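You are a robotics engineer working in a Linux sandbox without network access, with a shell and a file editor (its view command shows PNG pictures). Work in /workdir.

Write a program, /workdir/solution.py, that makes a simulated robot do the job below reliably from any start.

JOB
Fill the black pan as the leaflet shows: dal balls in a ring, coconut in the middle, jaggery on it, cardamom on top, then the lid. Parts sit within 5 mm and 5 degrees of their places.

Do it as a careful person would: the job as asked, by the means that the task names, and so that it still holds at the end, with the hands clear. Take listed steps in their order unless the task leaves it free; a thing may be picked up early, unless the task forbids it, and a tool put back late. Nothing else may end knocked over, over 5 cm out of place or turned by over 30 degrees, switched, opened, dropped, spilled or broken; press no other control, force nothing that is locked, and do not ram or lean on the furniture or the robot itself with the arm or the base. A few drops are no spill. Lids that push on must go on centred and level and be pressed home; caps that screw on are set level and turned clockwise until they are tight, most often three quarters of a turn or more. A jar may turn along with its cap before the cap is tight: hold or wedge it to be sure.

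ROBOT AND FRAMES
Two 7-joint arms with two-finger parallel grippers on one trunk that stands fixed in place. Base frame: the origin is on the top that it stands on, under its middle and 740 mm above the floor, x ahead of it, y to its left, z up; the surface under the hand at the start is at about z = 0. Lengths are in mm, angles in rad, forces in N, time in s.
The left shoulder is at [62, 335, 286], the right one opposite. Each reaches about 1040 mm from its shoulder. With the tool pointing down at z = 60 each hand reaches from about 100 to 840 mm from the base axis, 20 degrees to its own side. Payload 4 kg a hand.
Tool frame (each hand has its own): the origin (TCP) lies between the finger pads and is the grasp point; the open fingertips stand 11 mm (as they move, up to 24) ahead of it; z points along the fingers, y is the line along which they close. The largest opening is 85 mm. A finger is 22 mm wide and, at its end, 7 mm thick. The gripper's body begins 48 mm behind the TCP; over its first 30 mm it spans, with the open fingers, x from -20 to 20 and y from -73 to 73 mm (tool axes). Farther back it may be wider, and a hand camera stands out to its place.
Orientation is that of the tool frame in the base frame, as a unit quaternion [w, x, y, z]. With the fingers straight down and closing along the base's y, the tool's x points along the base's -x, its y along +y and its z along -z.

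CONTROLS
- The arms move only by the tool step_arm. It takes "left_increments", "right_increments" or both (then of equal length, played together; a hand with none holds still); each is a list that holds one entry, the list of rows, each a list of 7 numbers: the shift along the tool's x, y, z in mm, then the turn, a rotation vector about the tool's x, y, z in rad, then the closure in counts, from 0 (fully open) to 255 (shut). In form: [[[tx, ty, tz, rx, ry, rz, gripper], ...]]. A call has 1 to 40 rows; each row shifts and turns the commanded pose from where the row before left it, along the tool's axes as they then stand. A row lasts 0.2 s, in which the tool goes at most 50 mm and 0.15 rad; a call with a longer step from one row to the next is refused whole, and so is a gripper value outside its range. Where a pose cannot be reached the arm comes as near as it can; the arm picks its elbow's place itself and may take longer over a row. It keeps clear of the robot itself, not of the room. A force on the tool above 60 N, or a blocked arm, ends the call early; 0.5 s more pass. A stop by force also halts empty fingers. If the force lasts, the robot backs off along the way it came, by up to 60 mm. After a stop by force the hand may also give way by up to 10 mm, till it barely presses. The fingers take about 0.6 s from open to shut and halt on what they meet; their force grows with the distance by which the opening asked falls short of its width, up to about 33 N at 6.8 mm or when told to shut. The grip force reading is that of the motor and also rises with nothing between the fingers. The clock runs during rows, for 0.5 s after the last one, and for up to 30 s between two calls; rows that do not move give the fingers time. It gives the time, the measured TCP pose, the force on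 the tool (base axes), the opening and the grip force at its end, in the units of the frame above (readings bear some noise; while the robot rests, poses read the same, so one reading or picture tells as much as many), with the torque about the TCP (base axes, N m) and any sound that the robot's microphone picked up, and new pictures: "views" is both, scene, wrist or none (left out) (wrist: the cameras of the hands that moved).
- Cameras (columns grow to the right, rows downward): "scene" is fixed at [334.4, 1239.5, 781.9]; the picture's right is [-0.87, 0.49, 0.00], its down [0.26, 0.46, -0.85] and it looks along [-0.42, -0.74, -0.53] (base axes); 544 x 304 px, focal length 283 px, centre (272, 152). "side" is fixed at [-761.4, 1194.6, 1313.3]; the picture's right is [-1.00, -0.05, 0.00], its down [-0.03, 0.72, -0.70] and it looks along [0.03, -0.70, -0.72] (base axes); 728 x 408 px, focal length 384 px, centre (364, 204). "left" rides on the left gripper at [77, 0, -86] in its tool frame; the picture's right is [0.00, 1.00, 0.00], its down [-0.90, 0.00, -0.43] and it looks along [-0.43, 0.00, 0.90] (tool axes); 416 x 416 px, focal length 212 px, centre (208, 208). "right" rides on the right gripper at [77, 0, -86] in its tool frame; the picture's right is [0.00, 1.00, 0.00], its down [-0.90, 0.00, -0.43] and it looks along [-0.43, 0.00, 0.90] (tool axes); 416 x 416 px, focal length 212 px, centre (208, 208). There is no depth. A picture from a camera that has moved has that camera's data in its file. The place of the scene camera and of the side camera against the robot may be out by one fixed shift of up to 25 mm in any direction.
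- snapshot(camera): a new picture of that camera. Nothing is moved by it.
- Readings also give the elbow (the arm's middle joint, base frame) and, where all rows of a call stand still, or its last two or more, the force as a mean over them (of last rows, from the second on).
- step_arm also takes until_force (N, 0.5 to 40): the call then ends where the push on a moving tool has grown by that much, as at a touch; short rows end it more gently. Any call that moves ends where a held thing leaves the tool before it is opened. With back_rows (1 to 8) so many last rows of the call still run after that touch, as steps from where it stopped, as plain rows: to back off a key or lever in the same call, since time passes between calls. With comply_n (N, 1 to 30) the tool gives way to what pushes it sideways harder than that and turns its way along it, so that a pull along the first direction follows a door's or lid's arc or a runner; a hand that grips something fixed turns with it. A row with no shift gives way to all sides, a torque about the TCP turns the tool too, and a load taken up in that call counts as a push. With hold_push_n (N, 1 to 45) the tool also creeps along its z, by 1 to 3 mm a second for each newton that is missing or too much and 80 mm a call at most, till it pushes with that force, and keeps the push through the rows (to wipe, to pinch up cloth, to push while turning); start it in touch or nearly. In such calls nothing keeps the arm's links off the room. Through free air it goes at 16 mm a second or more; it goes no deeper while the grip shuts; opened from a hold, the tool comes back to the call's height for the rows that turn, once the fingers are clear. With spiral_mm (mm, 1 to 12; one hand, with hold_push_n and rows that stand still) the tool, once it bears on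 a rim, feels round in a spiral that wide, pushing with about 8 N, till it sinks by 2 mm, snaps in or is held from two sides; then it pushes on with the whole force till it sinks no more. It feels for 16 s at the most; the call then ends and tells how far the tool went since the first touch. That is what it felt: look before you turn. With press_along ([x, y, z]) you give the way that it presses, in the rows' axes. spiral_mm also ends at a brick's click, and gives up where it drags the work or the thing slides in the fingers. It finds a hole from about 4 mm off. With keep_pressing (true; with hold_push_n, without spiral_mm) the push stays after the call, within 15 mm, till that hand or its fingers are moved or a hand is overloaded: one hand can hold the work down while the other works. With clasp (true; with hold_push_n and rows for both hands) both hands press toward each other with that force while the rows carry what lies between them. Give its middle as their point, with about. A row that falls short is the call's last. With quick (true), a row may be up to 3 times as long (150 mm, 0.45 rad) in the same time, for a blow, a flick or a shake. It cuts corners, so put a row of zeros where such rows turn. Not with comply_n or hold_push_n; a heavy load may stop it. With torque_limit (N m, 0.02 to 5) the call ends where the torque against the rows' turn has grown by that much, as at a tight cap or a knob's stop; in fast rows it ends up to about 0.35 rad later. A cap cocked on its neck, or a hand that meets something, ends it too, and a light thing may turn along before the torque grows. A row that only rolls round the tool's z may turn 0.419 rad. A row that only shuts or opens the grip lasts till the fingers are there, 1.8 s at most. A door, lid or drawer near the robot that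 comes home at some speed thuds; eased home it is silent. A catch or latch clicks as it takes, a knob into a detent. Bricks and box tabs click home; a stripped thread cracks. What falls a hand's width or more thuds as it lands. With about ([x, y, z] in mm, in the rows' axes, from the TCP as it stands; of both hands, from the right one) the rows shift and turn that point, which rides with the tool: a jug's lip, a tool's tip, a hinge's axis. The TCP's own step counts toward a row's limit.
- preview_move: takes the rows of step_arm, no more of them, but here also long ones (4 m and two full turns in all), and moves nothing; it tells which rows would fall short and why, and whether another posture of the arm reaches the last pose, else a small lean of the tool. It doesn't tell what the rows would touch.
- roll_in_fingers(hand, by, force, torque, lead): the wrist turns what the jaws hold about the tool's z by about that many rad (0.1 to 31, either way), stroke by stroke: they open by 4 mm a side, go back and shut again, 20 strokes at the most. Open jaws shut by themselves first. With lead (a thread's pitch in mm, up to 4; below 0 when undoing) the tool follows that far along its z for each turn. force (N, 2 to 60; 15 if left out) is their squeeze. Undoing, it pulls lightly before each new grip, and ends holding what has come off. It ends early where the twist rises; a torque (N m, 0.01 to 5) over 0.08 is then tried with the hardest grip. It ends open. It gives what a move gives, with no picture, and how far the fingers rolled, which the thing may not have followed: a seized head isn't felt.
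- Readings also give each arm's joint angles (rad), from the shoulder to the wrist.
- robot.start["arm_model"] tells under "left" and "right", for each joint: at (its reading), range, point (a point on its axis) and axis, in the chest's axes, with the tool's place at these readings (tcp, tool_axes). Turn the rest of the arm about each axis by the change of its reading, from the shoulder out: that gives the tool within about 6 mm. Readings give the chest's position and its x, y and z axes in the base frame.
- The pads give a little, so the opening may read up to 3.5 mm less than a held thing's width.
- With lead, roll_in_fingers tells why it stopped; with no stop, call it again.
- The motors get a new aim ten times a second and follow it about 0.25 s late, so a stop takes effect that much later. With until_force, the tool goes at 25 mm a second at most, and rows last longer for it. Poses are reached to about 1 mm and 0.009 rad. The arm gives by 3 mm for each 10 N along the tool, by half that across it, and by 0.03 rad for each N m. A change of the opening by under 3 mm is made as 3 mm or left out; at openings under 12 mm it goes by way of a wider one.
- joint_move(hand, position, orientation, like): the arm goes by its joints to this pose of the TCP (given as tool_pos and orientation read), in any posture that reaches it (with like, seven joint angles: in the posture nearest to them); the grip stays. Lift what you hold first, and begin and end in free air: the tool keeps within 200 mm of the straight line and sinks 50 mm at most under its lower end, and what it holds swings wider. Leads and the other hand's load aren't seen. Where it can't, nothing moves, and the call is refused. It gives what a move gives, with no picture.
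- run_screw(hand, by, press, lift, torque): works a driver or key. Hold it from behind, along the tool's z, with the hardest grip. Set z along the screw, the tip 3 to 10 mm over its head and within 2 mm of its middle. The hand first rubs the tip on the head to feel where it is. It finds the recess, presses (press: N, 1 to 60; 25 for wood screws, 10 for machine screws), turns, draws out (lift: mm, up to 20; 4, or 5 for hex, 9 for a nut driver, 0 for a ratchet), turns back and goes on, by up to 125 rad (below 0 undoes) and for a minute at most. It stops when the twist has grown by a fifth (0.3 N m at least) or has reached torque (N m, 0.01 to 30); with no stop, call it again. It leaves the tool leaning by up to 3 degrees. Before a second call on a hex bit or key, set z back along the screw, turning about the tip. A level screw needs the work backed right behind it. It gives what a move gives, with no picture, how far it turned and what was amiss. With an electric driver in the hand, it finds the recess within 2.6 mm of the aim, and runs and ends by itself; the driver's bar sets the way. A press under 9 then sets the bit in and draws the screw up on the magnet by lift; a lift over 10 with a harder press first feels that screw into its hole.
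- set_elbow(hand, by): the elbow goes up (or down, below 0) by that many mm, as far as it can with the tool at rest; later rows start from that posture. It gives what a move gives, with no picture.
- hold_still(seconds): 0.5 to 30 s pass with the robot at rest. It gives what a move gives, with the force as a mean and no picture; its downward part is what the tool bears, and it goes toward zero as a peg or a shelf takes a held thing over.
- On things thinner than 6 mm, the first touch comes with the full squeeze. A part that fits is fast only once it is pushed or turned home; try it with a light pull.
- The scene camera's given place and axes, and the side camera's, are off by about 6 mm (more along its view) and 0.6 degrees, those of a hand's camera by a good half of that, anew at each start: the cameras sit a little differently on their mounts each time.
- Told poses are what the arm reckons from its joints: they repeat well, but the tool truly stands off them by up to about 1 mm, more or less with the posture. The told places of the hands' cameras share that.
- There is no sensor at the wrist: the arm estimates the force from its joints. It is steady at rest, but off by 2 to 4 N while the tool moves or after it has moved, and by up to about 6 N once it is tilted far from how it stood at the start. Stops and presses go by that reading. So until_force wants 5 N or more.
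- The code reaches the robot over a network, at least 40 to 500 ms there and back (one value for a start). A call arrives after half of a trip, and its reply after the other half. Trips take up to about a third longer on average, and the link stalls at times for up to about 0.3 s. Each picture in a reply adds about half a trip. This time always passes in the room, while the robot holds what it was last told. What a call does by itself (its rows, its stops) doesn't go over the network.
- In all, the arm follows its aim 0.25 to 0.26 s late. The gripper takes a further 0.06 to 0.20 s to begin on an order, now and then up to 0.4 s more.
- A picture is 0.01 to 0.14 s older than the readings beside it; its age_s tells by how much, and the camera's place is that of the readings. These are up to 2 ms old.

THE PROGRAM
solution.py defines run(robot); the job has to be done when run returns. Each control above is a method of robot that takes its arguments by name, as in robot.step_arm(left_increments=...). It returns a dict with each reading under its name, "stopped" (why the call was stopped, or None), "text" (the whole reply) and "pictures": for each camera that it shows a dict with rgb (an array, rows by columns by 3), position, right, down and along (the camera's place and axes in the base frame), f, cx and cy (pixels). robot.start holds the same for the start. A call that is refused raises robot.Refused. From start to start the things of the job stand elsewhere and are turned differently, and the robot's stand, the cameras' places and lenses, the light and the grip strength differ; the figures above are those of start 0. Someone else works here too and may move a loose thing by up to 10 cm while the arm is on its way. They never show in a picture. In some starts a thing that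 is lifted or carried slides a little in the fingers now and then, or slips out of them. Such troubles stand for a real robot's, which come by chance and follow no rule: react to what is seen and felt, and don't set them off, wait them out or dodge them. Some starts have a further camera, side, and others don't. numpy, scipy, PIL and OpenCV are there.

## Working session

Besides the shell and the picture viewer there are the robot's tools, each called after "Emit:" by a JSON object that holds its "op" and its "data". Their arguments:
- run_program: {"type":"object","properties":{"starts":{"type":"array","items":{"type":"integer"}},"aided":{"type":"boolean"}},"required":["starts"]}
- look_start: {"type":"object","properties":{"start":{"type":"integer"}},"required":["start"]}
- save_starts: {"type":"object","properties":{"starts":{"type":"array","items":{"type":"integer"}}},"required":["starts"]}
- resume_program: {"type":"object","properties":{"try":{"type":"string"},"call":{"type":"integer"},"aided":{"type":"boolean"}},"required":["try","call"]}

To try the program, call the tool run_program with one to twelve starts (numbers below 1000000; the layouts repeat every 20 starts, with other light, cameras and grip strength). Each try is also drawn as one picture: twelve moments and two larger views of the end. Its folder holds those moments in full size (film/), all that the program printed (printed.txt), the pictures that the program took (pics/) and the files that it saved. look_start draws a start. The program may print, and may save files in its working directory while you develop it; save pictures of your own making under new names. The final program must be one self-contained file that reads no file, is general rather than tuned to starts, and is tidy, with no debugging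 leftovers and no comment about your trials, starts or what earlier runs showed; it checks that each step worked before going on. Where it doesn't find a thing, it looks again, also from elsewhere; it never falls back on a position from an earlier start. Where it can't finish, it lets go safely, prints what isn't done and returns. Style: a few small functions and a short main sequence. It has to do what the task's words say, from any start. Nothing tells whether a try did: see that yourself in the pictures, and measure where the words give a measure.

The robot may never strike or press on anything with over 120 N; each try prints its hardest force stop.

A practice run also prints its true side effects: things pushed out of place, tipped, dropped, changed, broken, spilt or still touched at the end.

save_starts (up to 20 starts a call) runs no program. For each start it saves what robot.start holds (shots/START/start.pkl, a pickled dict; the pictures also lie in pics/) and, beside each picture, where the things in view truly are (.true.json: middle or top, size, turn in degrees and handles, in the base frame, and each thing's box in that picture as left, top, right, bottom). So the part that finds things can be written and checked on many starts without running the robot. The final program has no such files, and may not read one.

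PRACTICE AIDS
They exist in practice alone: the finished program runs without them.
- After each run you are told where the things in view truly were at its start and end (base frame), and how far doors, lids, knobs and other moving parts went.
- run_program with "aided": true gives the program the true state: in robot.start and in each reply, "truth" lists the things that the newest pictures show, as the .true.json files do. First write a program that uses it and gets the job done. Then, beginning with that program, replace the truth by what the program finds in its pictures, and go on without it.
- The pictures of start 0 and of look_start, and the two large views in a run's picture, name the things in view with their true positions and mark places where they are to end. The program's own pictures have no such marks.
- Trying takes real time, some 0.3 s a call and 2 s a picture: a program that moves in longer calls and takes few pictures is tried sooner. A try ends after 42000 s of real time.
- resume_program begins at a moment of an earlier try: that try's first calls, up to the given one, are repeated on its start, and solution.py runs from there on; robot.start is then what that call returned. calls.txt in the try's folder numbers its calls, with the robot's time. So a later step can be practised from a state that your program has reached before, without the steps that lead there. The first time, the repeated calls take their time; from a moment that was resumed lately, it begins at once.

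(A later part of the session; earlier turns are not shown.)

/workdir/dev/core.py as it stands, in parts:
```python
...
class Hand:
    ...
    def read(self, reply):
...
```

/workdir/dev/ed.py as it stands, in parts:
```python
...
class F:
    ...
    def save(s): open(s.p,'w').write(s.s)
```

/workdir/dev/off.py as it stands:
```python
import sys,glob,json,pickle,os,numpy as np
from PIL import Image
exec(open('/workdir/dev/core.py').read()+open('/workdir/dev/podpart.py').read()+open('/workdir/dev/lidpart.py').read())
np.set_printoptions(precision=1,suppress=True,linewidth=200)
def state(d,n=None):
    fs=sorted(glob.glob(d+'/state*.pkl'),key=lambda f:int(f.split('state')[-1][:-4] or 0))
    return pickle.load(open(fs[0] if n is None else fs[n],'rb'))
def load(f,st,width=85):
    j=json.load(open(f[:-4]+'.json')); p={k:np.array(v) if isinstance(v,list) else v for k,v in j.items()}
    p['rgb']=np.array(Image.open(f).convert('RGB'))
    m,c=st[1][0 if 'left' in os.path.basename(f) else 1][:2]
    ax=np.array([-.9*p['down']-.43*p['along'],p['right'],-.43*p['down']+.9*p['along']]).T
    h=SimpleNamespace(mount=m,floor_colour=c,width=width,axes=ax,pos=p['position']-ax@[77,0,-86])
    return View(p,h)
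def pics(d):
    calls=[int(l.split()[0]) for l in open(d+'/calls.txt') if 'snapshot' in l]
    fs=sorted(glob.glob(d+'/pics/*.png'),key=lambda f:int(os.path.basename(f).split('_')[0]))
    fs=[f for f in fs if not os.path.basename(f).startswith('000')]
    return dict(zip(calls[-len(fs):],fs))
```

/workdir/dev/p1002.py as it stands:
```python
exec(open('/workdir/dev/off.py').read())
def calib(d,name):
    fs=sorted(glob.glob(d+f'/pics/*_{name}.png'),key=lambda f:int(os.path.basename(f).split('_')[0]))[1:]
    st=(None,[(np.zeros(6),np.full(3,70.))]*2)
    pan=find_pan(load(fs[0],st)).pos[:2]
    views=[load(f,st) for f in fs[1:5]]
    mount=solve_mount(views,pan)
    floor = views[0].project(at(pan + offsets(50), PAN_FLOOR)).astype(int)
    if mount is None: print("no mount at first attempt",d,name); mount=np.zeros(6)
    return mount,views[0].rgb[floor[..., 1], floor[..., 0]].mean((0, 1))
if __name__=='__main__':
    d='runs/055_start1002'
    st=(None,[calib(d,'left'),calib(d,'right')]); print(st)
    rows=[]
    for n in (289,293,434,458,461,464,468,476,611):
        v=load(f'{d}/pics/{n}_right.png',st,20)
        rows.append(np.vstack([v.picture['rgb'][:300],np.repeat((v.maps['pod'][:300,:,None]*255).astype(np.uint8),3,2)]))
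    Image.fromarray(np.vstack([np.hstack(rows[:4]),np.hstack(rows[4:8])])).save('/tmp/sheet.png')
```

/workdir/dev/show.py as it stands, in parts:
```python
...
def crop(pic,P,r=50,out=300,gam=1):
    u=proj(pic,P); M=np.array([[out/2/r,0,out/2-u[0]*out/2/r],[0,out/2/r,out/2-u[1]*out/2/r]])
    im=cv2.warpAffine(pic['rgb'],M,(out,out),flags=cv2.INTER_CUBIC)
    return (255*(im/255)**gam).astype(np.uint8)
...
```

View /tmp/sheet2.png

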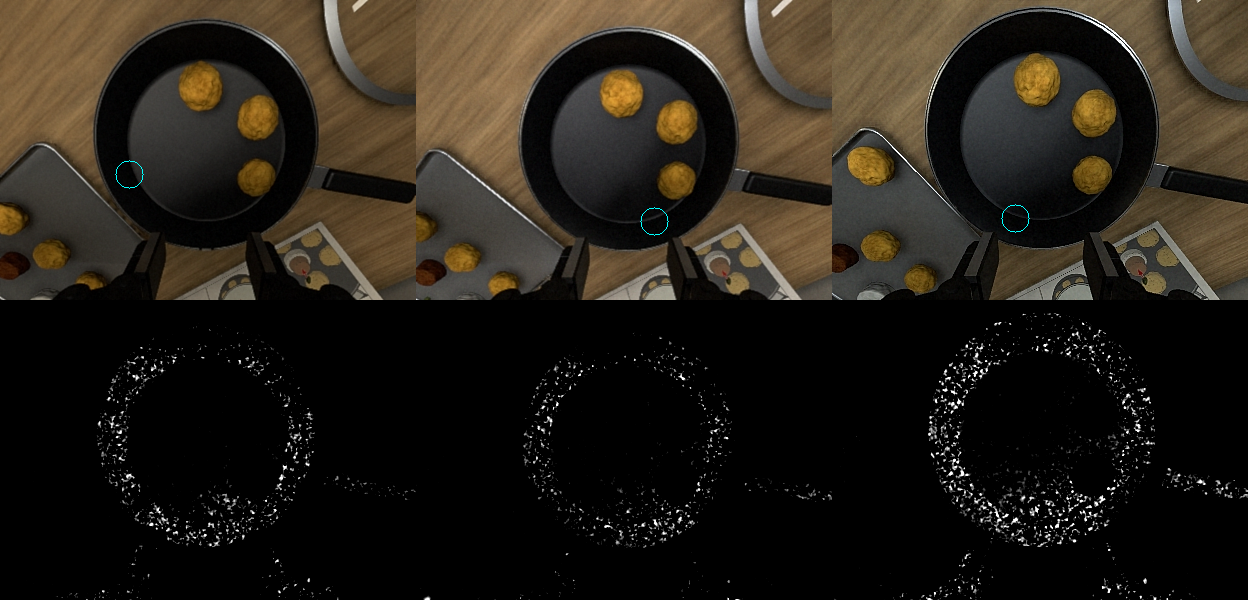

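View /tmp/sheet.png

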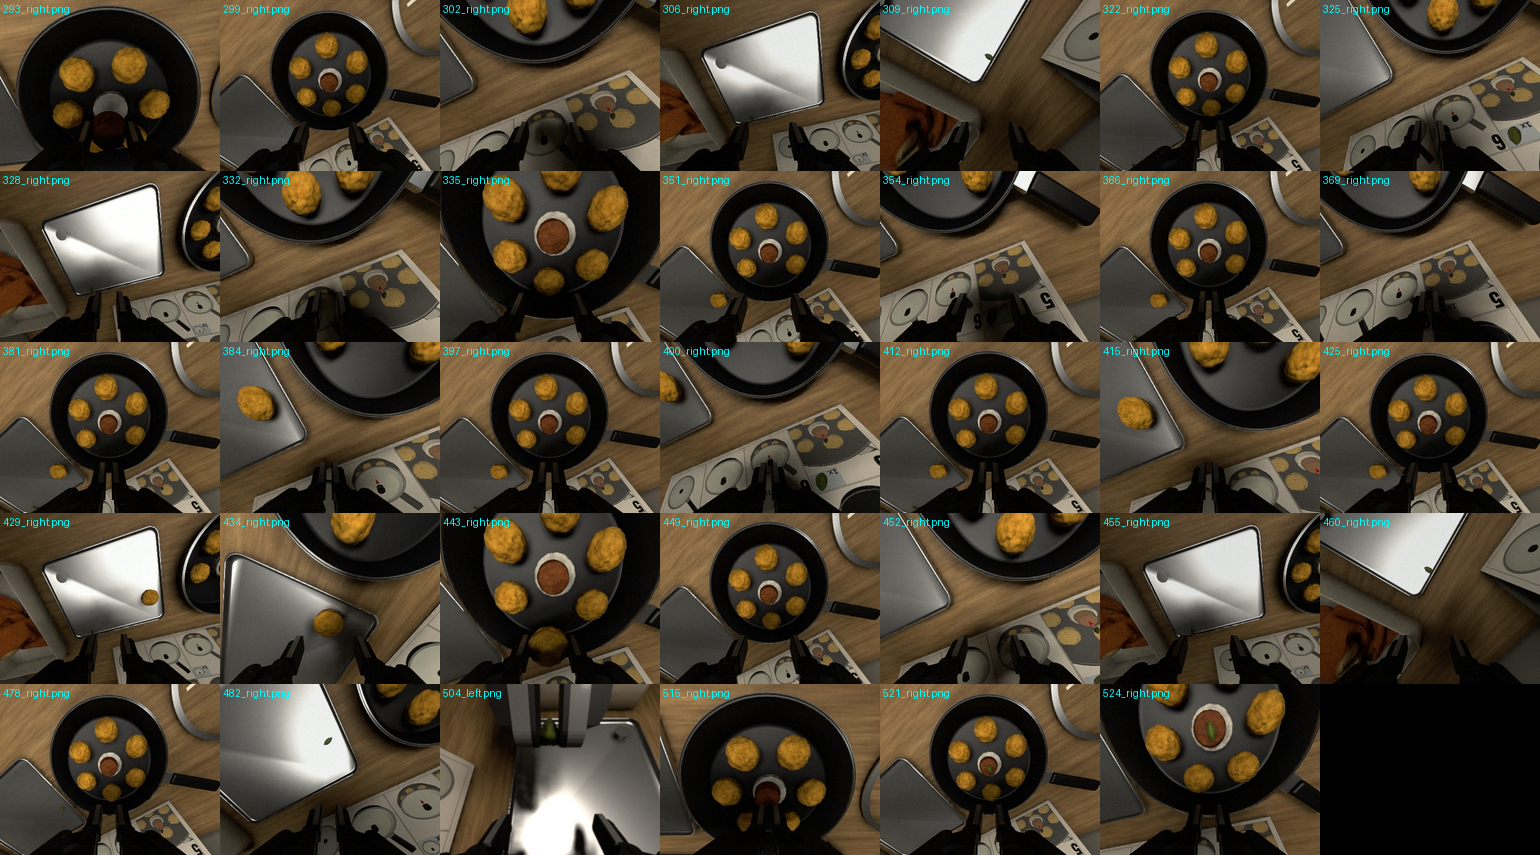

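```bash
cd /workdir; cat > dev/podstat.py <<'EOF'
__name__='x'
exec(open('/workdir/dev/p1002.py').read())
import io,contextlib
rows=[]
for d in sorted(glob.glob('runs/04[0-9]_*')+glob.glob('runs/05[0-9]_*')):
    try:
        if glob.glob(d+'/state*.pkl'): st=state(d,-1)
        else:
            with contextlib.redirect_stdout(io.StringIO()): st=(None,[calib(d,'left'),calib(d,'right')])
    except Exception as e: continue
    for f in sorted(glob.glob(d+'/pics/*.png')):
        b=os.path.basename(f)
        if b.startswith('000') or not ('left' in b or 'right' in b): continue
        v=load(f,st,30); c=st[1]['right' in b][1]; bal=v.rgb*c[1]/c
        m=(v.maps['pod']>.5)&(v.hidden==0)
        n,lab,stats,cen=cv2.connectedComponentsWithStats(m.astype(np.uint8))
        for i in np.nonzero(stats[:,4]>=25)[0]:
            if i==0: continue
            px=np.median(bal[lab==i],0); rows.append((f,stats[i,4],*px,*cen[i],v.maps['pod'][lab==i].mean()))
pickle.dump(rows,open('/tmp/podrows.pkl','wb'))
A=np.array([r[1:] for r in rows]); print(len(A))
H,_,_=np.histogram2d(A[:,2],A[:,2]-A[:,3],[[0,4,6,8,10,12,14,16,20,25,30,40,60,300],[-50,2,3,4,5,6,8,10,14,20,300]]); print(H.astype(int))
EOF
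python3 dev/podstat.py
```

```text
7681
[[2355   54    0    0    0    0    0    0    0    0]
 [1873   73   73   14    0    0    0    0    0    0]
 [ 325   12    5   18   12    2    0    0    0    0]
 [  53    2    0    3    3    9    0    0    0    0]
 [  10    1    1    2    0    2    9    0    0    0]
 [   2    0    0    1    0    0   10    5    0    0]
 [   1    0    0    0    0    0    1   16    0    0]
 [   0    0    0    0    0    0    0   25   31    0]
 [   0    0    0    0    0    0    0    3  136    2]
 [   0    0    0    0    0    0    0    1   89   95]
 [   0    0    0    0    0    0    0    0   48  358]
 [   0    0    0    0    0    0    0    0   25 1087]
 [   0    0    0    0    0    0    0    0    1  833]]
```

```bash
cd /workdir; cat > /tmp/v.py <<'EOF'
import pickle,numpy as np
from PIL import Image,ImageDraw
R=pickle.load(open('/tmp/podrows.pkl','rb'))
S=sorted([r for r in R if 4<=r[3]-r[4]<10.5],key=lambda r:r[3]-r[4]); print(len(S))
S=S[::max(1,len(S)//60)][:66]
W=Image.new('RGB',(11*120,6*120))
for i,r in enumerate(S):
    im=Image.open(r[0]).convert('RGB').crop((int(r[5])-30,int(r[6])-30,int(r[5])+30,int(r[6])+30)).resize((120,120),Image.BICUBIC)
    im=Image.fromarray((255*(np.array(im)/255.)**.45).astype(np.uint8))
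    ImageDraw.Draw(im).text((2,2),'%.0f %.0f %.0f a%d'%(r[2],r[3],r[4],r[1]),fill=(0,255,255)); W.paste(im,(i%11*120,i//11*120))
W.save('/tmp/sheet.png')
EOF
python3 /tmp/v.py
```

```text
91
```

View /tmp/sheet.png

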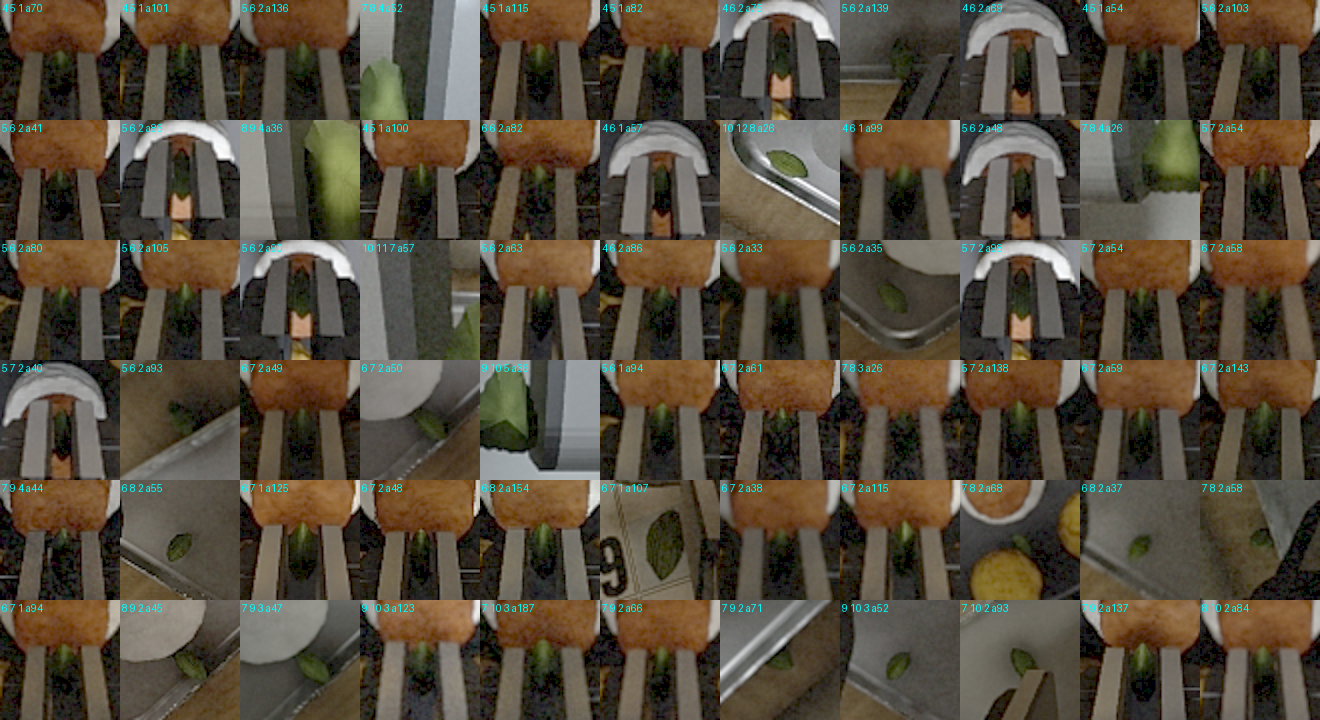

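```bash
cd /workdir && md5sum solution.py dev/final_058.py && wc -l solution.py && cat dev/mk.sh && grep -n "pod" dev/core.py | head -40 && cat /tmp/d.py
```

```text
3046a2273e79c7ab06dffbe59d8c607b  solution.py
3046a2273e79c7ab06dffbe59d8c607b  dev/final_058.py
1215 solution.py
#!/bin/bash
cd /workdir; cat dev/core.py dev/podpart.py dev/lidpart.py dev/mainpart.py "$@" > solution.py; python3 -m py_compile solution.py && wc -l solution.py
267:            'pod': ramp(yellow / 4 - red, .04, .24) * ramp(red, .2, .1) * (1 - glare)}
477:def fit_pod(view, xy, floor):
480:    green = np.nan_to_num(view.sample('pod', at(xy[:2] + around, floor + 4)))
491:def find_pod(view, table):
492:    plan = view.sample('pod', at(TABLE, TRAY_FLOOR + 4))
494:        pod = fit_pod(view, xy, floor_at(table, xy))
495:        if pod:
496:            return pod
575:    if table.pod and apart(table.pod.pos, besides) > 12:
576:        points.append(table.pod.pos + at(ROUND * POD_LENGTH / 2, POD_WIDTH))
677:    table.pod = find_pod(view, table)
693:        table.pod = find_pod(view, table)
__name__='x'
exec(open('/workdir/dev/p1002.py').read())
# what the pan held at each survey of each try
for d in sorted(glob.glob('runs/058_*')+glob.glob('runs/059_*')):
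    import io,contextlib
    with contextlib.redirect_stdout(io.StringIO()): st=(None,[calib(d,'left'),calib(d,'right')])
    P=pics(d); out=''; t=SimpleNamespace(pan=None,tray=SimpleNamespace(pos=np.array([350.,-260]),yaw=0)); last=None
    for k,f in sorted(P.items()):
        if 'right' not in f or k<70: continue
        z=json.load(open(f[:-4]+'.json'))['position'][2]
        if abs(z-276)>4: continue
        v=load(f,st,50); p=find_pan(v)
        if not p: continue
        t.pan=p.pos[:2]; nb=sum(apart(b,t.pan)<110 for b in find_parts(v,'ball',t))
        c=fit_round(v,'light',at(t.pan,4.9),OUTLINES['coconut'],(14,7,3)).quality>.45
        j=fit_round(v,'jaggery',at(t.pan,24.9),OUTLINES['jaggery'],(14,7,4)).quality>.45
        pod=find_pod(v,t); pod=pod and apart(pod.pos,t.pan)<120
        out+=' '+('MOVED ' if last is not None and apart(last,t.pan)>8 else '')+str(nb)+'c'*int(c)+'j'*int(j)+'p'*bool(pod); last=t.pan
    print(d[9:],out)
```

```bash
cd /workdir && cat dev/core.py
```

```text
"""Fill the black pan: six dal balls in a ring, coconut, jaggery, cardamom, then the lid.

Everything is found with the hand cameras, which are first calibrated on the pan's rim.
Lengths are in mm and angles in rad, in the base frame.
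"""
from collections import Counter
from itertools import chain, islice, product
from types import SimpleNamespace

import cv2
import numpy as np
from scipy.optimize import least_squares
from scipy.spatial.transform import Rotation

rad, norm, PI = np.radians, np.linalg.norm, np.pi

# The leaflet's layout, about the pan's middle and from the direction of its handle.
RING_RADIUS, RING_TURN, POD_TURN = 69, rad(-15), rad(-45)
STEPS = ['ball'] * 6 + ['coconut', 'jaggery', 'cardamom', 'lid']

# Shapes are lists of (radius, height) rings.
PAN_RIM, PAN_FLOOR = [(114.7, 49.5)], 4.9
LID_RADIUS, LID_LYING, LID_SEATED, KNOB_GRIP = 120.5, 10.5, 53, 57.5  # the lid's place is the middle of its steel ring
TRAY_HALF, TRAY_FLOOR, TRAY_WALL, TRAY_STAND = np.array([120., 150.]), 4.2, 12.5, np.array([-74.5, -105])
POD_LENGTH, POD_WIDTH, POD_SEATED, POD_AHEAD, POD_RELEASE = 21, 9, 7.6, 20.5, 24.2
PARTS = {  # grip: the opening at which the pads press lightly, with the force squeeze; tips: their height over the base
    'ball': SimpleNamespace(width=45, height=33, grip=43.5, squeeze=1.3, tips=3.8, shape=[
        (22.5 * np.cos(a), 16 + 16.5 * np.sin(a)) for a in np.linspace(-1, 1.3, 9)]),
    'coconut': SimpleNamespace(width=54, height=20, grip=50, squeeze=1.3, tips=2.8, shape=[(26.5, 1), (26.5, 17)]),
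    'jaggery': SimpleNamespace(width=42, height=22, grip=39.8, squeeze=1.2, tips=2.5, shape=[(20.3, 1), (16.3, 21)]),
}
OUTLINES = {  # the shapes as the cameras show them: the jaggery's dark foot looks narrower than it is
    'ball': PARTS['ball'].shape, 'coconut': PARTS['coconut'].shape[1:], 'jaggery': [(18.8, 1), (16.1, 21)]}
LONGEST_REACH = 715  # from the shoulder, with the fingers down
NEAR, NEAR_ENOUGH = 3.2, 4.4  # measured miss allowed for a part just set down, and for one that was accepted


class Trouble(Exception):
    """A step cannot be finished."""


# ---------------------------------------------------------------- geometry

def rot(*vector):
    return Rotation.from_rotvec(vector).as_matrix()


def unit(angle):
    return np.stack([np.cos(angle), np.sin(angle)], -1)


def turned(xy, angle):
    return np.asarray(xy)[..., :2] @ rot(0, 0, angle)[:2, :2].T


def at(xy, z):
    xy = np.asarray(xy, float)[..., :2]
    return np.concatenate([xy, np.broadcast_to(z, xy.shape[:-1])[..., None]], -1)


def apart(a, b):
    return norm(np.asarray(a)[..., :2] - np.asarray(b)[..., :2], axis=-1)


def wrap(angle, middle=0., period=2 * PI):
    return (angle - middle + period / 2) % period - period / 2 + middle


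def ramp(value, zero, one):
    return np.clip((value - zero) / (one - zero), 0, 1)


def grid(xs, ys):
    return np.stack(np.meshgrid(xs, ys, indexing='ij'), -1)


DOWN = np.diag([-1., 1, -1])
ROUND = unit(np.linspace(0, 2 * PI, 72, endpoint=False))
TABLE = grid(np.arange(100, 620, 2.), np.arange(-640, 680, 2.))


def frame(yaw, tilt=(0, 0)):
    """Tool axes: fingers down, tilted, then turned about the vertical."""
    return rot(0, 0, yaw) @ rot(*tilt, 0) @ DOWN


def tilt_of(axes, yaw):
    return Rotation.from_matrix(rot(0, 0, -yaw) @ axes @ DOWN).as_rotvec()[:2]


def tip(opening):
    """How far the fingertips stand ahead of the TCP."""
    return 11 + (np.sqrt(57.15 ** 2 - (37.7 - (85 - opening) / 2) ** 2) - 43) * 13 / 14.1


# ---------------------------------------------------------------- the hands

class Hand:
    def __init__(self, robot, name):
        self.robot, self.name = robot, name
        self.side = 1 if name == 'left' else -1
        self.shoulder = np.array([60, 330 * self.side, 286.])
        self.home = np.array([430, 520 if name == 'left' else -440, 320.])
        self.opening, self.yaw, self.other, self.has_dropped = 85, 0, None, False
        self.mount, self.floor_colour = np.zeros(6), np.full(3, 70.)
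        self.read(robot.start)

    def read(self, reply):
        self.pos = np.array(reply[self.name + '_tool_pos'], float)
        self.axes = Rotation.from_quat(np.roll(reply[self.name + '_orientation'], -1)).as_matrix()
        m = self.axes @ DOWN
        self.yaw = wrap(np.arctan2(m[1, 0] - m[0, 1], m[0, 0] + m[1, 1]), self.yaw)
        self.tilt = tilt_of(self.axes, self.yaw)
        self.crooked = abs(reply[self.name + '_joint angles'][2])
        self.width = reply[self.name + '_grip_width']
        self.squeeze = reply[self.name + '_gripper_force']
        self.holding = self.squeeze > .25

    def bearing(self, pos):
        return np.arctan2(pos[1] - self.shoulder[1], pos[0] - self.shoulder[0])

    def twist(self, yaw, pos):
        """The last joint's angle, from one end of its range."""
        return self.side * (yaw - self.bearing(pos))

    def wound(self, yaw, pos, period=2 * PI):
        """The equivalent yaw that lies best within the last joint's range."""
        return wrap(yaw, self.bearing(pos) + self.side * (period / 2 + (rad(30) if period < 4 else 0)), period)

    def leaned(self, pos, axes):
        """The axes, leaned outward as far as needed to keep the wrist off the shoulder."""
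        hinge = at(unit(self.bearing(pos) + PI / 2), 0)
        for angle in np.arange(0, .6, .01):
            leaned = rot(*hinge * angle) @ axes
            if norm(pos - 309.5 * leaned[:, 2] - self.shoulder) >= 254:
                break
        return leaned

    def play(self, rows, **stops):
        closure = round(float(np.clip(255 * (1 - self.opening / 85.3), 0, 255)))
        rows = [[*map(float, row), closure] for row in rows]
        reply = self.robot.step_arm(**{self.name + '_increments': [rows]}, **stops)
        self.read(reply)
        return reply['stopped'] or ''

    def rows_to(self, pos, yaw, tilt, step):
        """Rows towards a pose; they stop short after some turning of the wrist, which swings the elbow."""
        start, end = np.r_[self.pos, self.yaw, self.tilt], np.r_[pos, yaw, tilt]
        count = int(max(norm((end - start)[:3]) / step, norm((end - start)[3:]) / .12)) + 1
        strain = norm(np.r_[self.twist(yaw, pos) - self.twist(self.yaw, self.pos), tilt - self.tilt])
        at_once = min(40, int(np.ceil(count * .55 / max(strain, .55))))
        here, axes = self.pos, self.axes
        for pose in np.linspace(start, end, count + 1)[1:at_once + 1]:
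            turn = Rotation.from_matrix(axes.T @ self.leaned(pose[:3], frame(pose[3], pose[4:]))).as_rotvec()
            turn *= .148 / max(norm(turn), .148)
            yield np.r_[axes.T @ (pose[:3] - here), turn]
            here, axes, self.yaw = pose[:3], axes @ rot(*turn), pose[3]

    def move(self, pos, yaw=None, tilt=(0, 0), step=40, **stops):
        """Go straight to a pose, keeping the elbow up; tell whether the hand got there."""
        yaw = self.yaw if yaw is None else yaw
        for _ in range(4 if stops else 14):
            if self.crooked > .35 and self.pos[2] > 80:
                self.read(self.robot.set_elbow(hand=self.name, by=200))
            before = self.pos, self.yaw
            stopped = self.play(self.rows_to(pos, yaw, tilt, step), **stops)
            if norm(self.pos - pos) < (1 if stopped else 2.5) and abs(self.yaw - yaw) < .1:
                return True
            if 'limit' in stopped or 'blocked' in stopped or norm(self.pos - before[0]) + 10 * abs(self.yaw - before[1]) < 1.5:
                break
        return False

    def shift(self, rise, step=20):
        return self.move(self.pos + [0, 0, rise], self.yaw, self.tilt, step)

    def lower(self, pos, force=6):
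        """Go down slowly until there or touching; tell how much height is left."""
        self.move(pos, self.yaw, self.tilt, 5, until_force=force)
        return self.pos[2] - pos[2]

    def travel(self, pos, yaw, tilt=(0, 0)):
        """Rise, turn, cross over and come down."""
        twist = self.twist(yaw, pos)
        swivel = (abs(twist - self.twist(self.yaw, self.pos)) > .7 or self.crooked > .5) and norm(self.tilt) < .6
        height = max(pos[2], min(self.pos[2], 160), 135 * swivel)
        if height > self.pos[2] + 10:
            self.shift(min(height - self.pos[2], 80), 40)
        if swivel:
            self.swivel(twist)
        arrived = self.move(at(pos, height), yaw, tilt)
        if arrived and height > pos[2] + 1:
            arrived = self.move(pos, yaw, tilt, 30)
        return arrived

    def swivel(self, twist):
        """Turn on the spot by the joints, into the posture with the elbow up: rows would swing the elbow out."""
        yaw = self.bearing(self.pos) + self.side * twist
        axes = self.leaned(self.pos, frame(yaw))
        wrist = self.pos - 309.5 * axes[:, 2] - self.shoulder
        reach = norm(wrist)
        upper = np.arccos(wrist[2] / reach) - np.arccos(min((421 ** 2 + reach ** 2 - 314 ** 2) / (842 * reach), 1))
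        elbow = np.arccos(min((reach ** 2 - 421 ** 2 - 314 ** 2) / (2 * 421 * 314), 1))
        like = [-self.side * self.bearing(self.pos), upper, 0, elbow, 0, PI - upper - elbow, PI - twist]
        try:
            reply = self.robot.joint_move(hand=self.name, position=self.pos.tolist(), like=list(map(float, like)),
                                          orientation=np.roll(Rotation.from_matrix(axes).as_quat(), 1).tolist())
        except self.robot.Refused:
            return
        self.yaw = yaw
        self.read(reply)

    def grip(self, opening):
        """Set the opening, and give the fingers time to settle."""
        self.opening = opening
        if self.play([np.zeros(6)] * 6):
            self.play([np.zeros(6)] * 6)

    def grips_with(self, squeeze):
        """Whether the grip has this force, and keeps most of it for a moment."""
        if self.squeeze < squeeze:
            return False
        self.play([np.zeros(6)] * 4)
        return self.squeeze > .8 * squeeze

    def loaded(self):
        """Whether what was taken is still held; the force reading flickers, so it is asked more than once."""
        for _ in range(2):
            if not self.holding:
                self.play([np.zeros(6)])
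        self.has_dropped |= not self.holding
        return self.holding

    def look(self):
        return View(self.robot.snapshot(camera=self.name)['pictures'][self.name], self)

    def look_at(self, xy, height, yaw, back=50):
        """A picture with the camera this far back from being right over a point."""
        self.travel(at(xy, height) + frame(yaw) @ [back - 77, 0, 0], yaw)
        return self.look()

    def park(self):
        if norm(self.pos - self.home) > 10:
            self.travel(self.home, self.bearing(self.home) + self.side * rad(70))


# ---------------------------------------------------------------- seeing

class View:
    """A hand camera's picture: its geometry, colour maps, and what the fingers hide."""

    def __init__(self, picture, hand):
        self.picture = picture
        self.middle = np.array([picture['cx'], picture['cy']]) - .5
        self.aim(hand.mount)
        self.rgb = cv2.GaussianBlur(picture['rgb'].astype(np.float32), (0, 0), .7)
        balanced = (self.rgb * hand.floor_colour[1] / hand.floor_colour).transpose(2, 0, 1)
        r, g, b = np.log(balanced + 4)
        red, yellow = r - g, g - b
        glare = ramp(self.rgb.max(-1), 175, 205)  # where the picture is blown out, its colours are false
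        self.maps = {
            'light': g, 'dark': -(g + b) / 2, 'grey': ramp(r - b, .5, .2),
            'warm': (balanced[0] - balanced[2]) / 60,
            'ball': ramp(yellow, .6, 1) * ramp(red, .6, .48) * ramp(red, .08, .2),
            'coconut': ramp(r - b, .5, .2) * ramp(g - np.log(hand.floor_colour[1] + 4), .3, .6),
            'steel': ramp(r - b, .6, .15) * ramp(g - np.log(hand.floor_colour[1] + 4), -.9, -.2),
            'jaggery': ramp(red, .3, .55),
            'pod': ramp(yellow / 4 - red, .04, .24) * ramp(red, .2, .1) * (1 - glare)}
        self.hidden = np.zeros(g.shape, np.uint8)
        self.hidden[278:] = 1
        for side in (-1, 1):
            finger = [(x, side * (hand.width / 2 + y), tip(hand.width) - z)
                      for x in (-12, 12) for y, z in ((-.5, 0), (8, 0), (-.5, 40), (22, 40))]
            pixels = self.project(hand.pos + finger @ hand.axes.T).astype(np.int32)
            cv2.fillConvexPoly(self.hidden, cv2.convexHull(pixels), 1)

    def aim(self, mount):
        axes = np.array([self.picture[key] for key in ('right', 'down', 'along')])
        self.pos, self.axes = self.picture['position'] + mount[:3] @ axes, rot(*mount[3:]) @ axes

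    def project(self, points):
        seen = (points - self.pos) @ self.axes.T
        return seen[..., :2] / np.maximum(seen[..., 2:], 1) * self.picture['f'] + self.middle

    def on_plane(self, pixels, z):
        rays = at((pixels - self.middle) / self.picture['f'], 1) @ self.axes
        return self.pos + rays * (z - self.pos[2]) / rays[..., 2:]

    def sample(self, name, points):
        """A map's values at a grid of points, NaN where they are not seen."""
        image = np.where(self.hidden, np.nan, self.maps[name]).astype(np.float32)
        return cv2.remap(image, self.project(points).astype(np.float32), None, cv2.INTER_LINEAR, borderValue=np.nan)


def filtered(plan, kernel):
    return cv2.filter2D(np.nan_to_num(plan).astype(np.float32), -1, kernel, borderType=cv2.BORDER_CONSTANT)


def offsets(reach):
    span = 2. * np.arange(-(reach // 2), reach // 2 + 1)
    return grid(span, span)


def band(plan, inner, outer):
    """Mean of a top view of the table between two radii round each point."""
    radius = norm(offsets(outer), axis=-1)
    kernel = 1. * (radius >= inner) * (radius <= outer)
    seen = filtered(np.isfinite(plan), kernel)
    return filtered(plan, kernel) / np.where(seen > .35 * kernel.sum(), seen, np.nan)


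def ring_score(plan, radius):
    """How well edges of either sign run round each point at this radius."""
    slope = np.nan_to_num(np.gradient(plan, axis=0) + 1j * np.gradient(plan, axis=1))
    field = slope ** 2 / (abs(slope) ** 2 + .015 ** 2)
    around = offsets(radius + 4) @ [1, 1j]
    kernel = ramp(abs(abs(around) - radius), 3, 0)
    kernel = kernel / kernel.sum() * np.exp(2j * np.angle(around))
    return filtered(field.real, kernel.real) + filtered(field.imag, kernel.imag)


def peaks(score, least, spacing):
    score = np.nan_to_num(score)
    while score.max() > least:
        xy = TABLE[np.unravel_index(score.argmax(), score.shape)]
        yield xy
        score[apart(TABLE, xy) < spacing] = 0


def edges(view, name, points, normals, reach, either=False):
    """Offset along each normal to a map's steepest fall, and the height of that fall."""
    steps = np.linspace(-reach, reach, 41)
    profile = view.sample(name, points[:, None] + at(normals, 0)[:, None] * steps[:, None])
    span = max(1, round(14 / reach))
    fall = profile[:, :-2 * span] - profile[:, 2 * span:]
< truncated lines 335-591 >
...des)

    def cost(yaw):
        axes = hand.leaned(tips + [0, 0, 20], frame(yaw)) if tilt is None else frame(yaw, tilt)
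        gap = min(room(points, tips, axes, opening), 8)
        return 20 * abs(axes[2, 1]) + abs(hand.twist(yaw, tips) - rad(70)) - gap + extra(yaw)
    return min(hand.bearing(tips) + hand.side * rad(np.arange(25, 336, 10)), key=cost)


# ---------------------------------------------------------------- looking about

def locate_pan(hand, table):
    for xy in (table.pan, (400, -120), (400, 200), (300, 50)):
        fit = find_pan(hand.look_at(xy, 280, hand.wound(rad(-45), xy, PI)))
        if fit:
            table.pan = fit.pos[:2]
            return
    raise Trouble('the pan was not found')


def solve_mount(views, pan):
    """The camera's offset on its mount that makes all views agree on the rim, if there is one.

    The clearest views are used first; the rim is then sought afresh with the camera so corrected.
    """
    radius, height = PAN_RIM[0]
    best = np.r_[np.zeros(6), pan, radius]

    def misfit(x):
        for view in views:
            view.aim(x[:6])
        gaps = [apart(view.on_plane(rim, height), x[6:8]) - x[8] for view, rim in rims]
        return np.concatenate(gaps + [x[:3] / 3, x[3:6] / .006, [(x[8] - radius) / .7]])
    for least in (.6, .35, .25):
        fits = map(find_pan, views)
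        rims = [(view, view.project(fit.points)) for view, fit in zip(views, fits) if fit and fit.quality > least]
        best = least_squares(misfit, best, loss='soft_l1', f_scale=.5, x_scale='jac').x
        worst = np.percentile(abs(misfit(best)), 90)
    return best[:6] if len(rims) == len(views) and worst < 1.2 and norm(best[:3]) < 25 else None


def calibrate(hand, table):
    """Find the camera's true place from four views of the rim, and its colour cast from the pan's floor."""
    for attempt in range(4):
        locate_pan(hand, table)
        views = [hand.look_at(table.pan, height + 15 * attempt, hand.bearing(table.pan) + hand.side * rad(turn), back)
                 for turn, height, back in ((270, 200, 50), (200, 110, 40), (110, 200, 50), (35, 110, 40))]
        mount = solve_mount(views, table.pan)
        if mount is not None:
            floor = views[0].project(at(table.pan + offsets(50), PAN_FLOOR)).astype(int)
            hand.mount, hand.floor_colour = mount, views[0].rgb[floor[..., 1], floor[..., 0]].mean((0, 1))
            return
    raise Trouble(f'the {hand.name} camera could not be calibrated')


def inspect_pan(hand, table):
    """Look into the pan from above and measure where it and its handle are."""
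    for attempt in range(5):
        view = hand.look_at(table.pan, 190, hand.wound(table.handle - rad(80), table.pan, PI))
        fit = find_pan(view)
        if not fit:
            locate_pan(hand, table)
            continue
        moved, table.pan = apart(fit.pos, table.pan), fit.pos[:2]
        handle = find_handle(view, table.pan)
        table.handle = table.handle + rad(70) if handle is None else handle
        if handle is not None and moved < 25:
            return view
    raise Trouble('the pan and its handle were not seen clearly')


def survey_pan(hand, table):
    """Note what stands upright in the pan and what lies there toppled."""
    view = inspect_pan(hand, table)
    table.in_pan = [(kind, pos) for kind in PARTS for pos in find_parts(view, kind, table)
                    if 20 * (kind != 'ball') <= apart(pos, table.pan) < 110]
    for step, name, reaches in ((6, 'light', (14, 7, 3)), (7, 'jaggery', (14, 7, 4))):
        kind, place = STEPS[step], place_of(table, step)
        fit = fit_round(view, name, place, OUTLINES[kind], reaches)
        if fit.quality > .45 and abs(fit.grown) < 3.5 and apart(fit.pos, place) < 20:
            if kind == 'jaggery':  # its sharpest edge is the one against the white coconut
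                fit = fit_round(view, 'dark', fit.pos, OUTLINES[kind], (3.5, 3.5))
            table.in_pan.append((kind, fit.pos))
    missing = [kind for kind in PARTS if sum(k == kind for k, _ in table.in_pan) < min(table.taken[kind], STEPS.count(kind))]
    strays = [(kind, find_stray(view, kind, table, apart(TABLE, table.pan) < 106)) for kind in missing]
    table.strays = [(kind, xy) for kind, xy in strays if xy is not None]
    table.pod = find_pod(view, table)


def miss(table, step):
    """How far this step's part is from its place."""
    return min([apart(pos, place_of(table, step)) for kind, pos in table.in_pan if kind == STEPS[step]], default=np.inf)


def tray_views(hand, table):
    """Views of the tray and the table round it, each from another place."""
    for shift, height, turn in (((10, 0), 240, 45), ((0, -50), 200, 100), ((0, 70), 240, 200), ((-90, 60), 280, 290)):
        xy = table.tray.pos + shift
        view = hand.look_at(xy, height, hand.bearing(xy) + hand.side * rad(turn), 70)
        table.tray = find_tray(view) or table.tray
        table.loose = [(kind, pos) for kind in PARTS for pos in find_parts(view, kind, table)
                       if apart(pos, table.pan) > 120]
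        table.pod = find_pod(view, table)
        yield view


def locate_tray(hand, table):
    for shift in ((0, -300), (0, -420), (60, -200), (-80, -300)):
        xy = table.pan + shift
        table.tray = find_tray(hand.look_at(xy, 280, hand.bearing(xy) + hand.side * rad(45), 70))
        if table.tray:
            next(tray_views(hand, table))
            table.undisturbed = [pos for _, pos in table.loose]
            return
    raise Trouble('the tray was not found')


# ---------------------------------------------------------------- the round parts

def close_on(hand, widths, squeeze):
    """Close to one width after another until the grip has this force.

    The food is soft and the jaws crush what stands well in their way, so the widths creep up on it, and one
    that touches is tried again before a narrower one. Small changes are not obeyed: each starts from wider.
    """
    opening = hand.opening
    for width in widths:
        for _ in range(3):
            if hand.opening < opening:
                hand.grip(min(width + 10, opening))
            hand.grip(width)
            if hand.grips_with(squeeze):
                return
            if not hand.holding:
                break


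def grasp(hand, pos, widths, squeeze):
    """Go down round a thing, close on it and lift it; tell whether it came."""
    opening = hand.opening
    if hand.lower(pos) < 2.5:
        close_on(hand, widths, squeeze)
    felt = hand.opening < opening and hand.holding
    hand.move(at(hand.pos, max(pos[2] + 40, 92)), hand.yaw, hand.tilt, 20)
    if felt and hand.loaded():
        return True
    hand.grip(opening)
    return False


def pick(hand, table, kind, base, slips=0):
    """Look closely and take an upright part gently, after slips more firmly and another way; tell whether it came."""
    part = PARTS[kind]
    hand.opening = part.width + (9 if apart(base, table.pan) < 120 else 14)
    yaw = best_yaw(hand, table, base + [0, 0, part.tips], hand.opening, base,
                   extra=lambda yaw: min(slips, 2) * np.cos(2 * (yaw + slips)))
    axes = hand.leaned(base + [0, 0, 25], frame(yaw))
    to_tcp = [0, 0, part.tips + 11 * abs(axes[2, 0]) / 2] - axes[:, 2] * tip(part.grip)
    if not hand.travel(base + to_tcp + [0, 0, 58], yaw, tilt_of(axes, yaw)):
        return False
    fit = fit_part(hand.look(), kind, base)
    if fit.quality < .3 or apart(fit.pos, base) > 8:
        return False
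    table.undisturbed = [pos for pos in table.undisturbed if apart(pos, base) > 12]
    table.loose = [(other, pos) for other, pos in table.loose if apart(pos, base) > 12]
    hand.move(fit.pos + to_tcp + [0, 0, 50], yaw, hand.tilt)
    return grasp(hand, fit.pos + to_tcp, part.grip - np.arange(0, 4, 1 / 3), part.squeeze + min(.2 * slips, .4))


def free_spot(table):
    """A place on the tray that both hands reach, as clear of parts as can be."""
    spots = from_tray(table, np.array([(x, y) for y in (108, 70, 35, 0) for x in (40, 0, -35, 80)]))
    return max(spots, key=lambda xy: min([apart(xy, pos) for _, pos in table.loose] + [70]))


def set_aside(hand, table, height, yaw=None):
    """Lay what is held on the tray, letting go with the TCP at this height over its floor."""
    spot = free_spot(table)
    hand.travel(at(spot, 110), hand.bearing(spot) + hand.side * rad(120) if yaw is None else hand.wound(yaw, spot))
    if hand.loaded():
        hand.lower(at(spot, TRAY_FLOOR + height))
    hand.grip(hand.width + 8)
    hand.shift(70)
    return at(spot, TRAY_FLOOR)


def tip_over(left, table, source, middle, height, pitch):
    """Pitch what is held, camera side up, and let it go on the tray; `middle` is in the tool's axes.

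    The hand points away from its shoulder for this, so that the elbow stays up, and pitches as far as there is room.
    """
    points, plans = obstacles(table, source), []
    for angle, x, y in product(np.arange(pitch, 0, -.1), (40, 0, 70, -40), range(-85, 96, 20)):
        spot = from_tray(table, (x, y))
        axes = frame(left.bearing(spot) + PI, (0, angle))
        target = at(spot, TRAY_FLOOR + height) - axes @ middle
        gap = min(room(points, target + axes[:, 2] * tip(left.width), axes, left.width + 9), apart(points, spot).min() - 35)
        plans.append((max(5 - gap, 0) - 10 * angle, len(plans), target, left.bearing(spot) + PI, angle))
    *_, target, yaw, pitch = min(plans)
    above = at(free_spot(table), 135)
    left.travel(above, yaw)
    if left.move(at(target, 125), yaw, (0, pitch)):
        left.lower(target)
    left.grip(left.width + 9)
    left.shift(80)
    left.move(above, yaw)


def set_upright(right, table, kind, xy, least_tilt=0):
    """Study a part from four sides; if it is tilted this much, move it to the tray and turn it towards upright."""
    part, floor, left = PARTS[kind], floor_at(table, xy), right.other
    views = [right.look_at(xy, 120, right.bearing(xy) - rad(turn), 110) for turn in (45, 135, 225, 315)]
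    lying = fit_toppled(views, kind, xy, floor)
    if lying is None or lying.tilt < least_tilt:
        return False
    hand = left if lying.tilt > rad(40) and apart(xy, left.shoulder) < LONGEST_REACH else right
    hand.other.park()
    tips = at(lying.pos, max(lying.pos[2] - 10, floor + part.tips))
    hand.opening = part.width + 10
    yaw = best_yaw(hand, table, tips, hand.opening, tips,
                   extra=lambda yaw: min(25 * np.sin(lying.tilt) * abs(wrap(yaw - lying.towards - PI)), 10))
    hand.travel(at(tips, 110), yaw)
    if grasp(hand, tips + [0, 0, tip(part.grip)], np.arange(part.width, part.height - 3, -1 / 3), part.squeeze + .3):
        ahead = tip(part.grip) - (lying.pos[2] - tips[2])
        swing = rad(41) if kind == 'ball' and lying.tilt > rad(118) else min(lying.tilt, rad(64))  # from rest to rest
        tilt = lying.tilt - swing * (hand is left)
        height = max(radius * np.sin(tilt) + (part.height / 2 - z) * np.cos(tilt) for radius, z in part.shape) + 1
        if hand is left:
            tip_over(left, table, tips, [0, 0, ahead], height, swing)
        else:
            set_aside(right, table, ahead + height)
    right.has_dropped = True
    left.park()
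    return True


def undisturbed(table, pos):
    """Whether a part stands where it first stood or was set down, and so has not fallen."""
    return any(apart(pos, known) < 6 for known in table.undisturbed)


def choose_part(hand, table, step):
    """The part for this step: one that stands astray in the pan, else one from the tray."""
    kind, place = STEPS[step], place_of(table, step)
    taken = np.array([place_of(table, other) for other in range(6) if other != step])
    astray = [pos for k, pos in table.in_pan if k == kind and apart(taken, pos).min() > 15]
    if astray:
        return min(astray, key=lambda pos: apart(pos, place))
    for view in tray_views(hand, table):
        found = [pos for k, pos in table.loose if k == kind]
        if found:
            return max(found, key=lambda pos: (undisturbed(table, pos), pos[1])) if kind == 'ball' else found[0]
        off_tray = (abs(on_tray(table, TABLE)) > TRAY_HALF + 10).any(-1)
        region = within_work(table) & (TABLE[..., 1] < table.pan[1]) & (off_tray | (kind != 'coconut'))
        xy = find_stray(view, kind, table, region)
        if xy is not None:
            set_upright(hand, table, kind, xy)
            break
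    return None


def pan_stands_still(hand, table):
    """Look past what is held; if the pan has been moved, note its new place."""
    fit = find_pan(hand.look())
    if not fit or apart(fit.pos, table.pan) < 4:
        return True
    table.in_pan = [(kind, pos + at(fit.pos[:2] - table.pan, 0)) for kind, pos in table.in_pan]
    table.pan = fit.pos[:2]
    return False


def put(hand, table, step, source):
    """Carry the held part low to its place and set it down."""
    part, tilt, lean = PARTS[STEPS[step]], hand.tilt, abs(hand.axes[2, 0])
    for _ in range(3):
        tips = place_of(table, step) + [0, 0, part.tips + 11 * lean / 2 + .6]
        yaw = best_yaw(hand, table, tips, part.width + 6, source, tilt)
        target = tips - frame(yaw, tilt)[:, 2] * tip(part.grip)
        hand.travel(at(target, max(hand.pos[2], target[2] + 40)), yaw, tilt)
        if pan_stands_still(hand, table):
            break
    if hand.loaded() and hand.lower(target) > 12:
        hand.move(at(hand.pos, 115), hand.yaw, hand.tilt, 20)
        return set_aside(hand, table, tip(part.grip) + part.tips + 2)
    table.undisturbed += [tips] * hand.holding
    hand.grip(part.width + 6)
    hand.move(at(hand.pos, 115), hand.yaw, hand.tilt, 20)


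def fill(hand, table):
    """Put in balls, coconut and jaggery, checking all of them after each one."""
    tries, slips, step, stuck = [0] * 8, [0] * 8, None, False
    while True:
        survey_pan(hand, table)
        step = next((other for other in range(8)
                     if miss(table, other) > (NEAR if other == step and tries[step] < 3 else NEAR_ENOUGH)), None)
        if step is None:
            return
        table.step, kind = step, STEPS[step]
        tries[step] += 1
        if tries[step] > 20:
            raise Trouble(f'the {kind} could not be brought to its place')
        if table.strays and tries[step] % 3 and set_upright(hand, table, *table.strays[0]):
            continue
        base = choose_part(hand, table, step)
        if base is None:
            continue
        fallen = hand.has_dropped and kind != 'coconut' and base[2] < 10 and not undisturbed(table, base)
        if (stuck or fallen) and set_upright(hand, table, kind, base[:2], 0 if stuck else rad(18)):
            stuck = False
        elif pick(hand, table, kind, base, slips[step]):
            table.taken[kind], stuck = table.taken[kind] + 1, False
            put(hand, table, step, base)
        else:
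            slips[step], stuck = slips[step] + 1, slips[step] > 0
```

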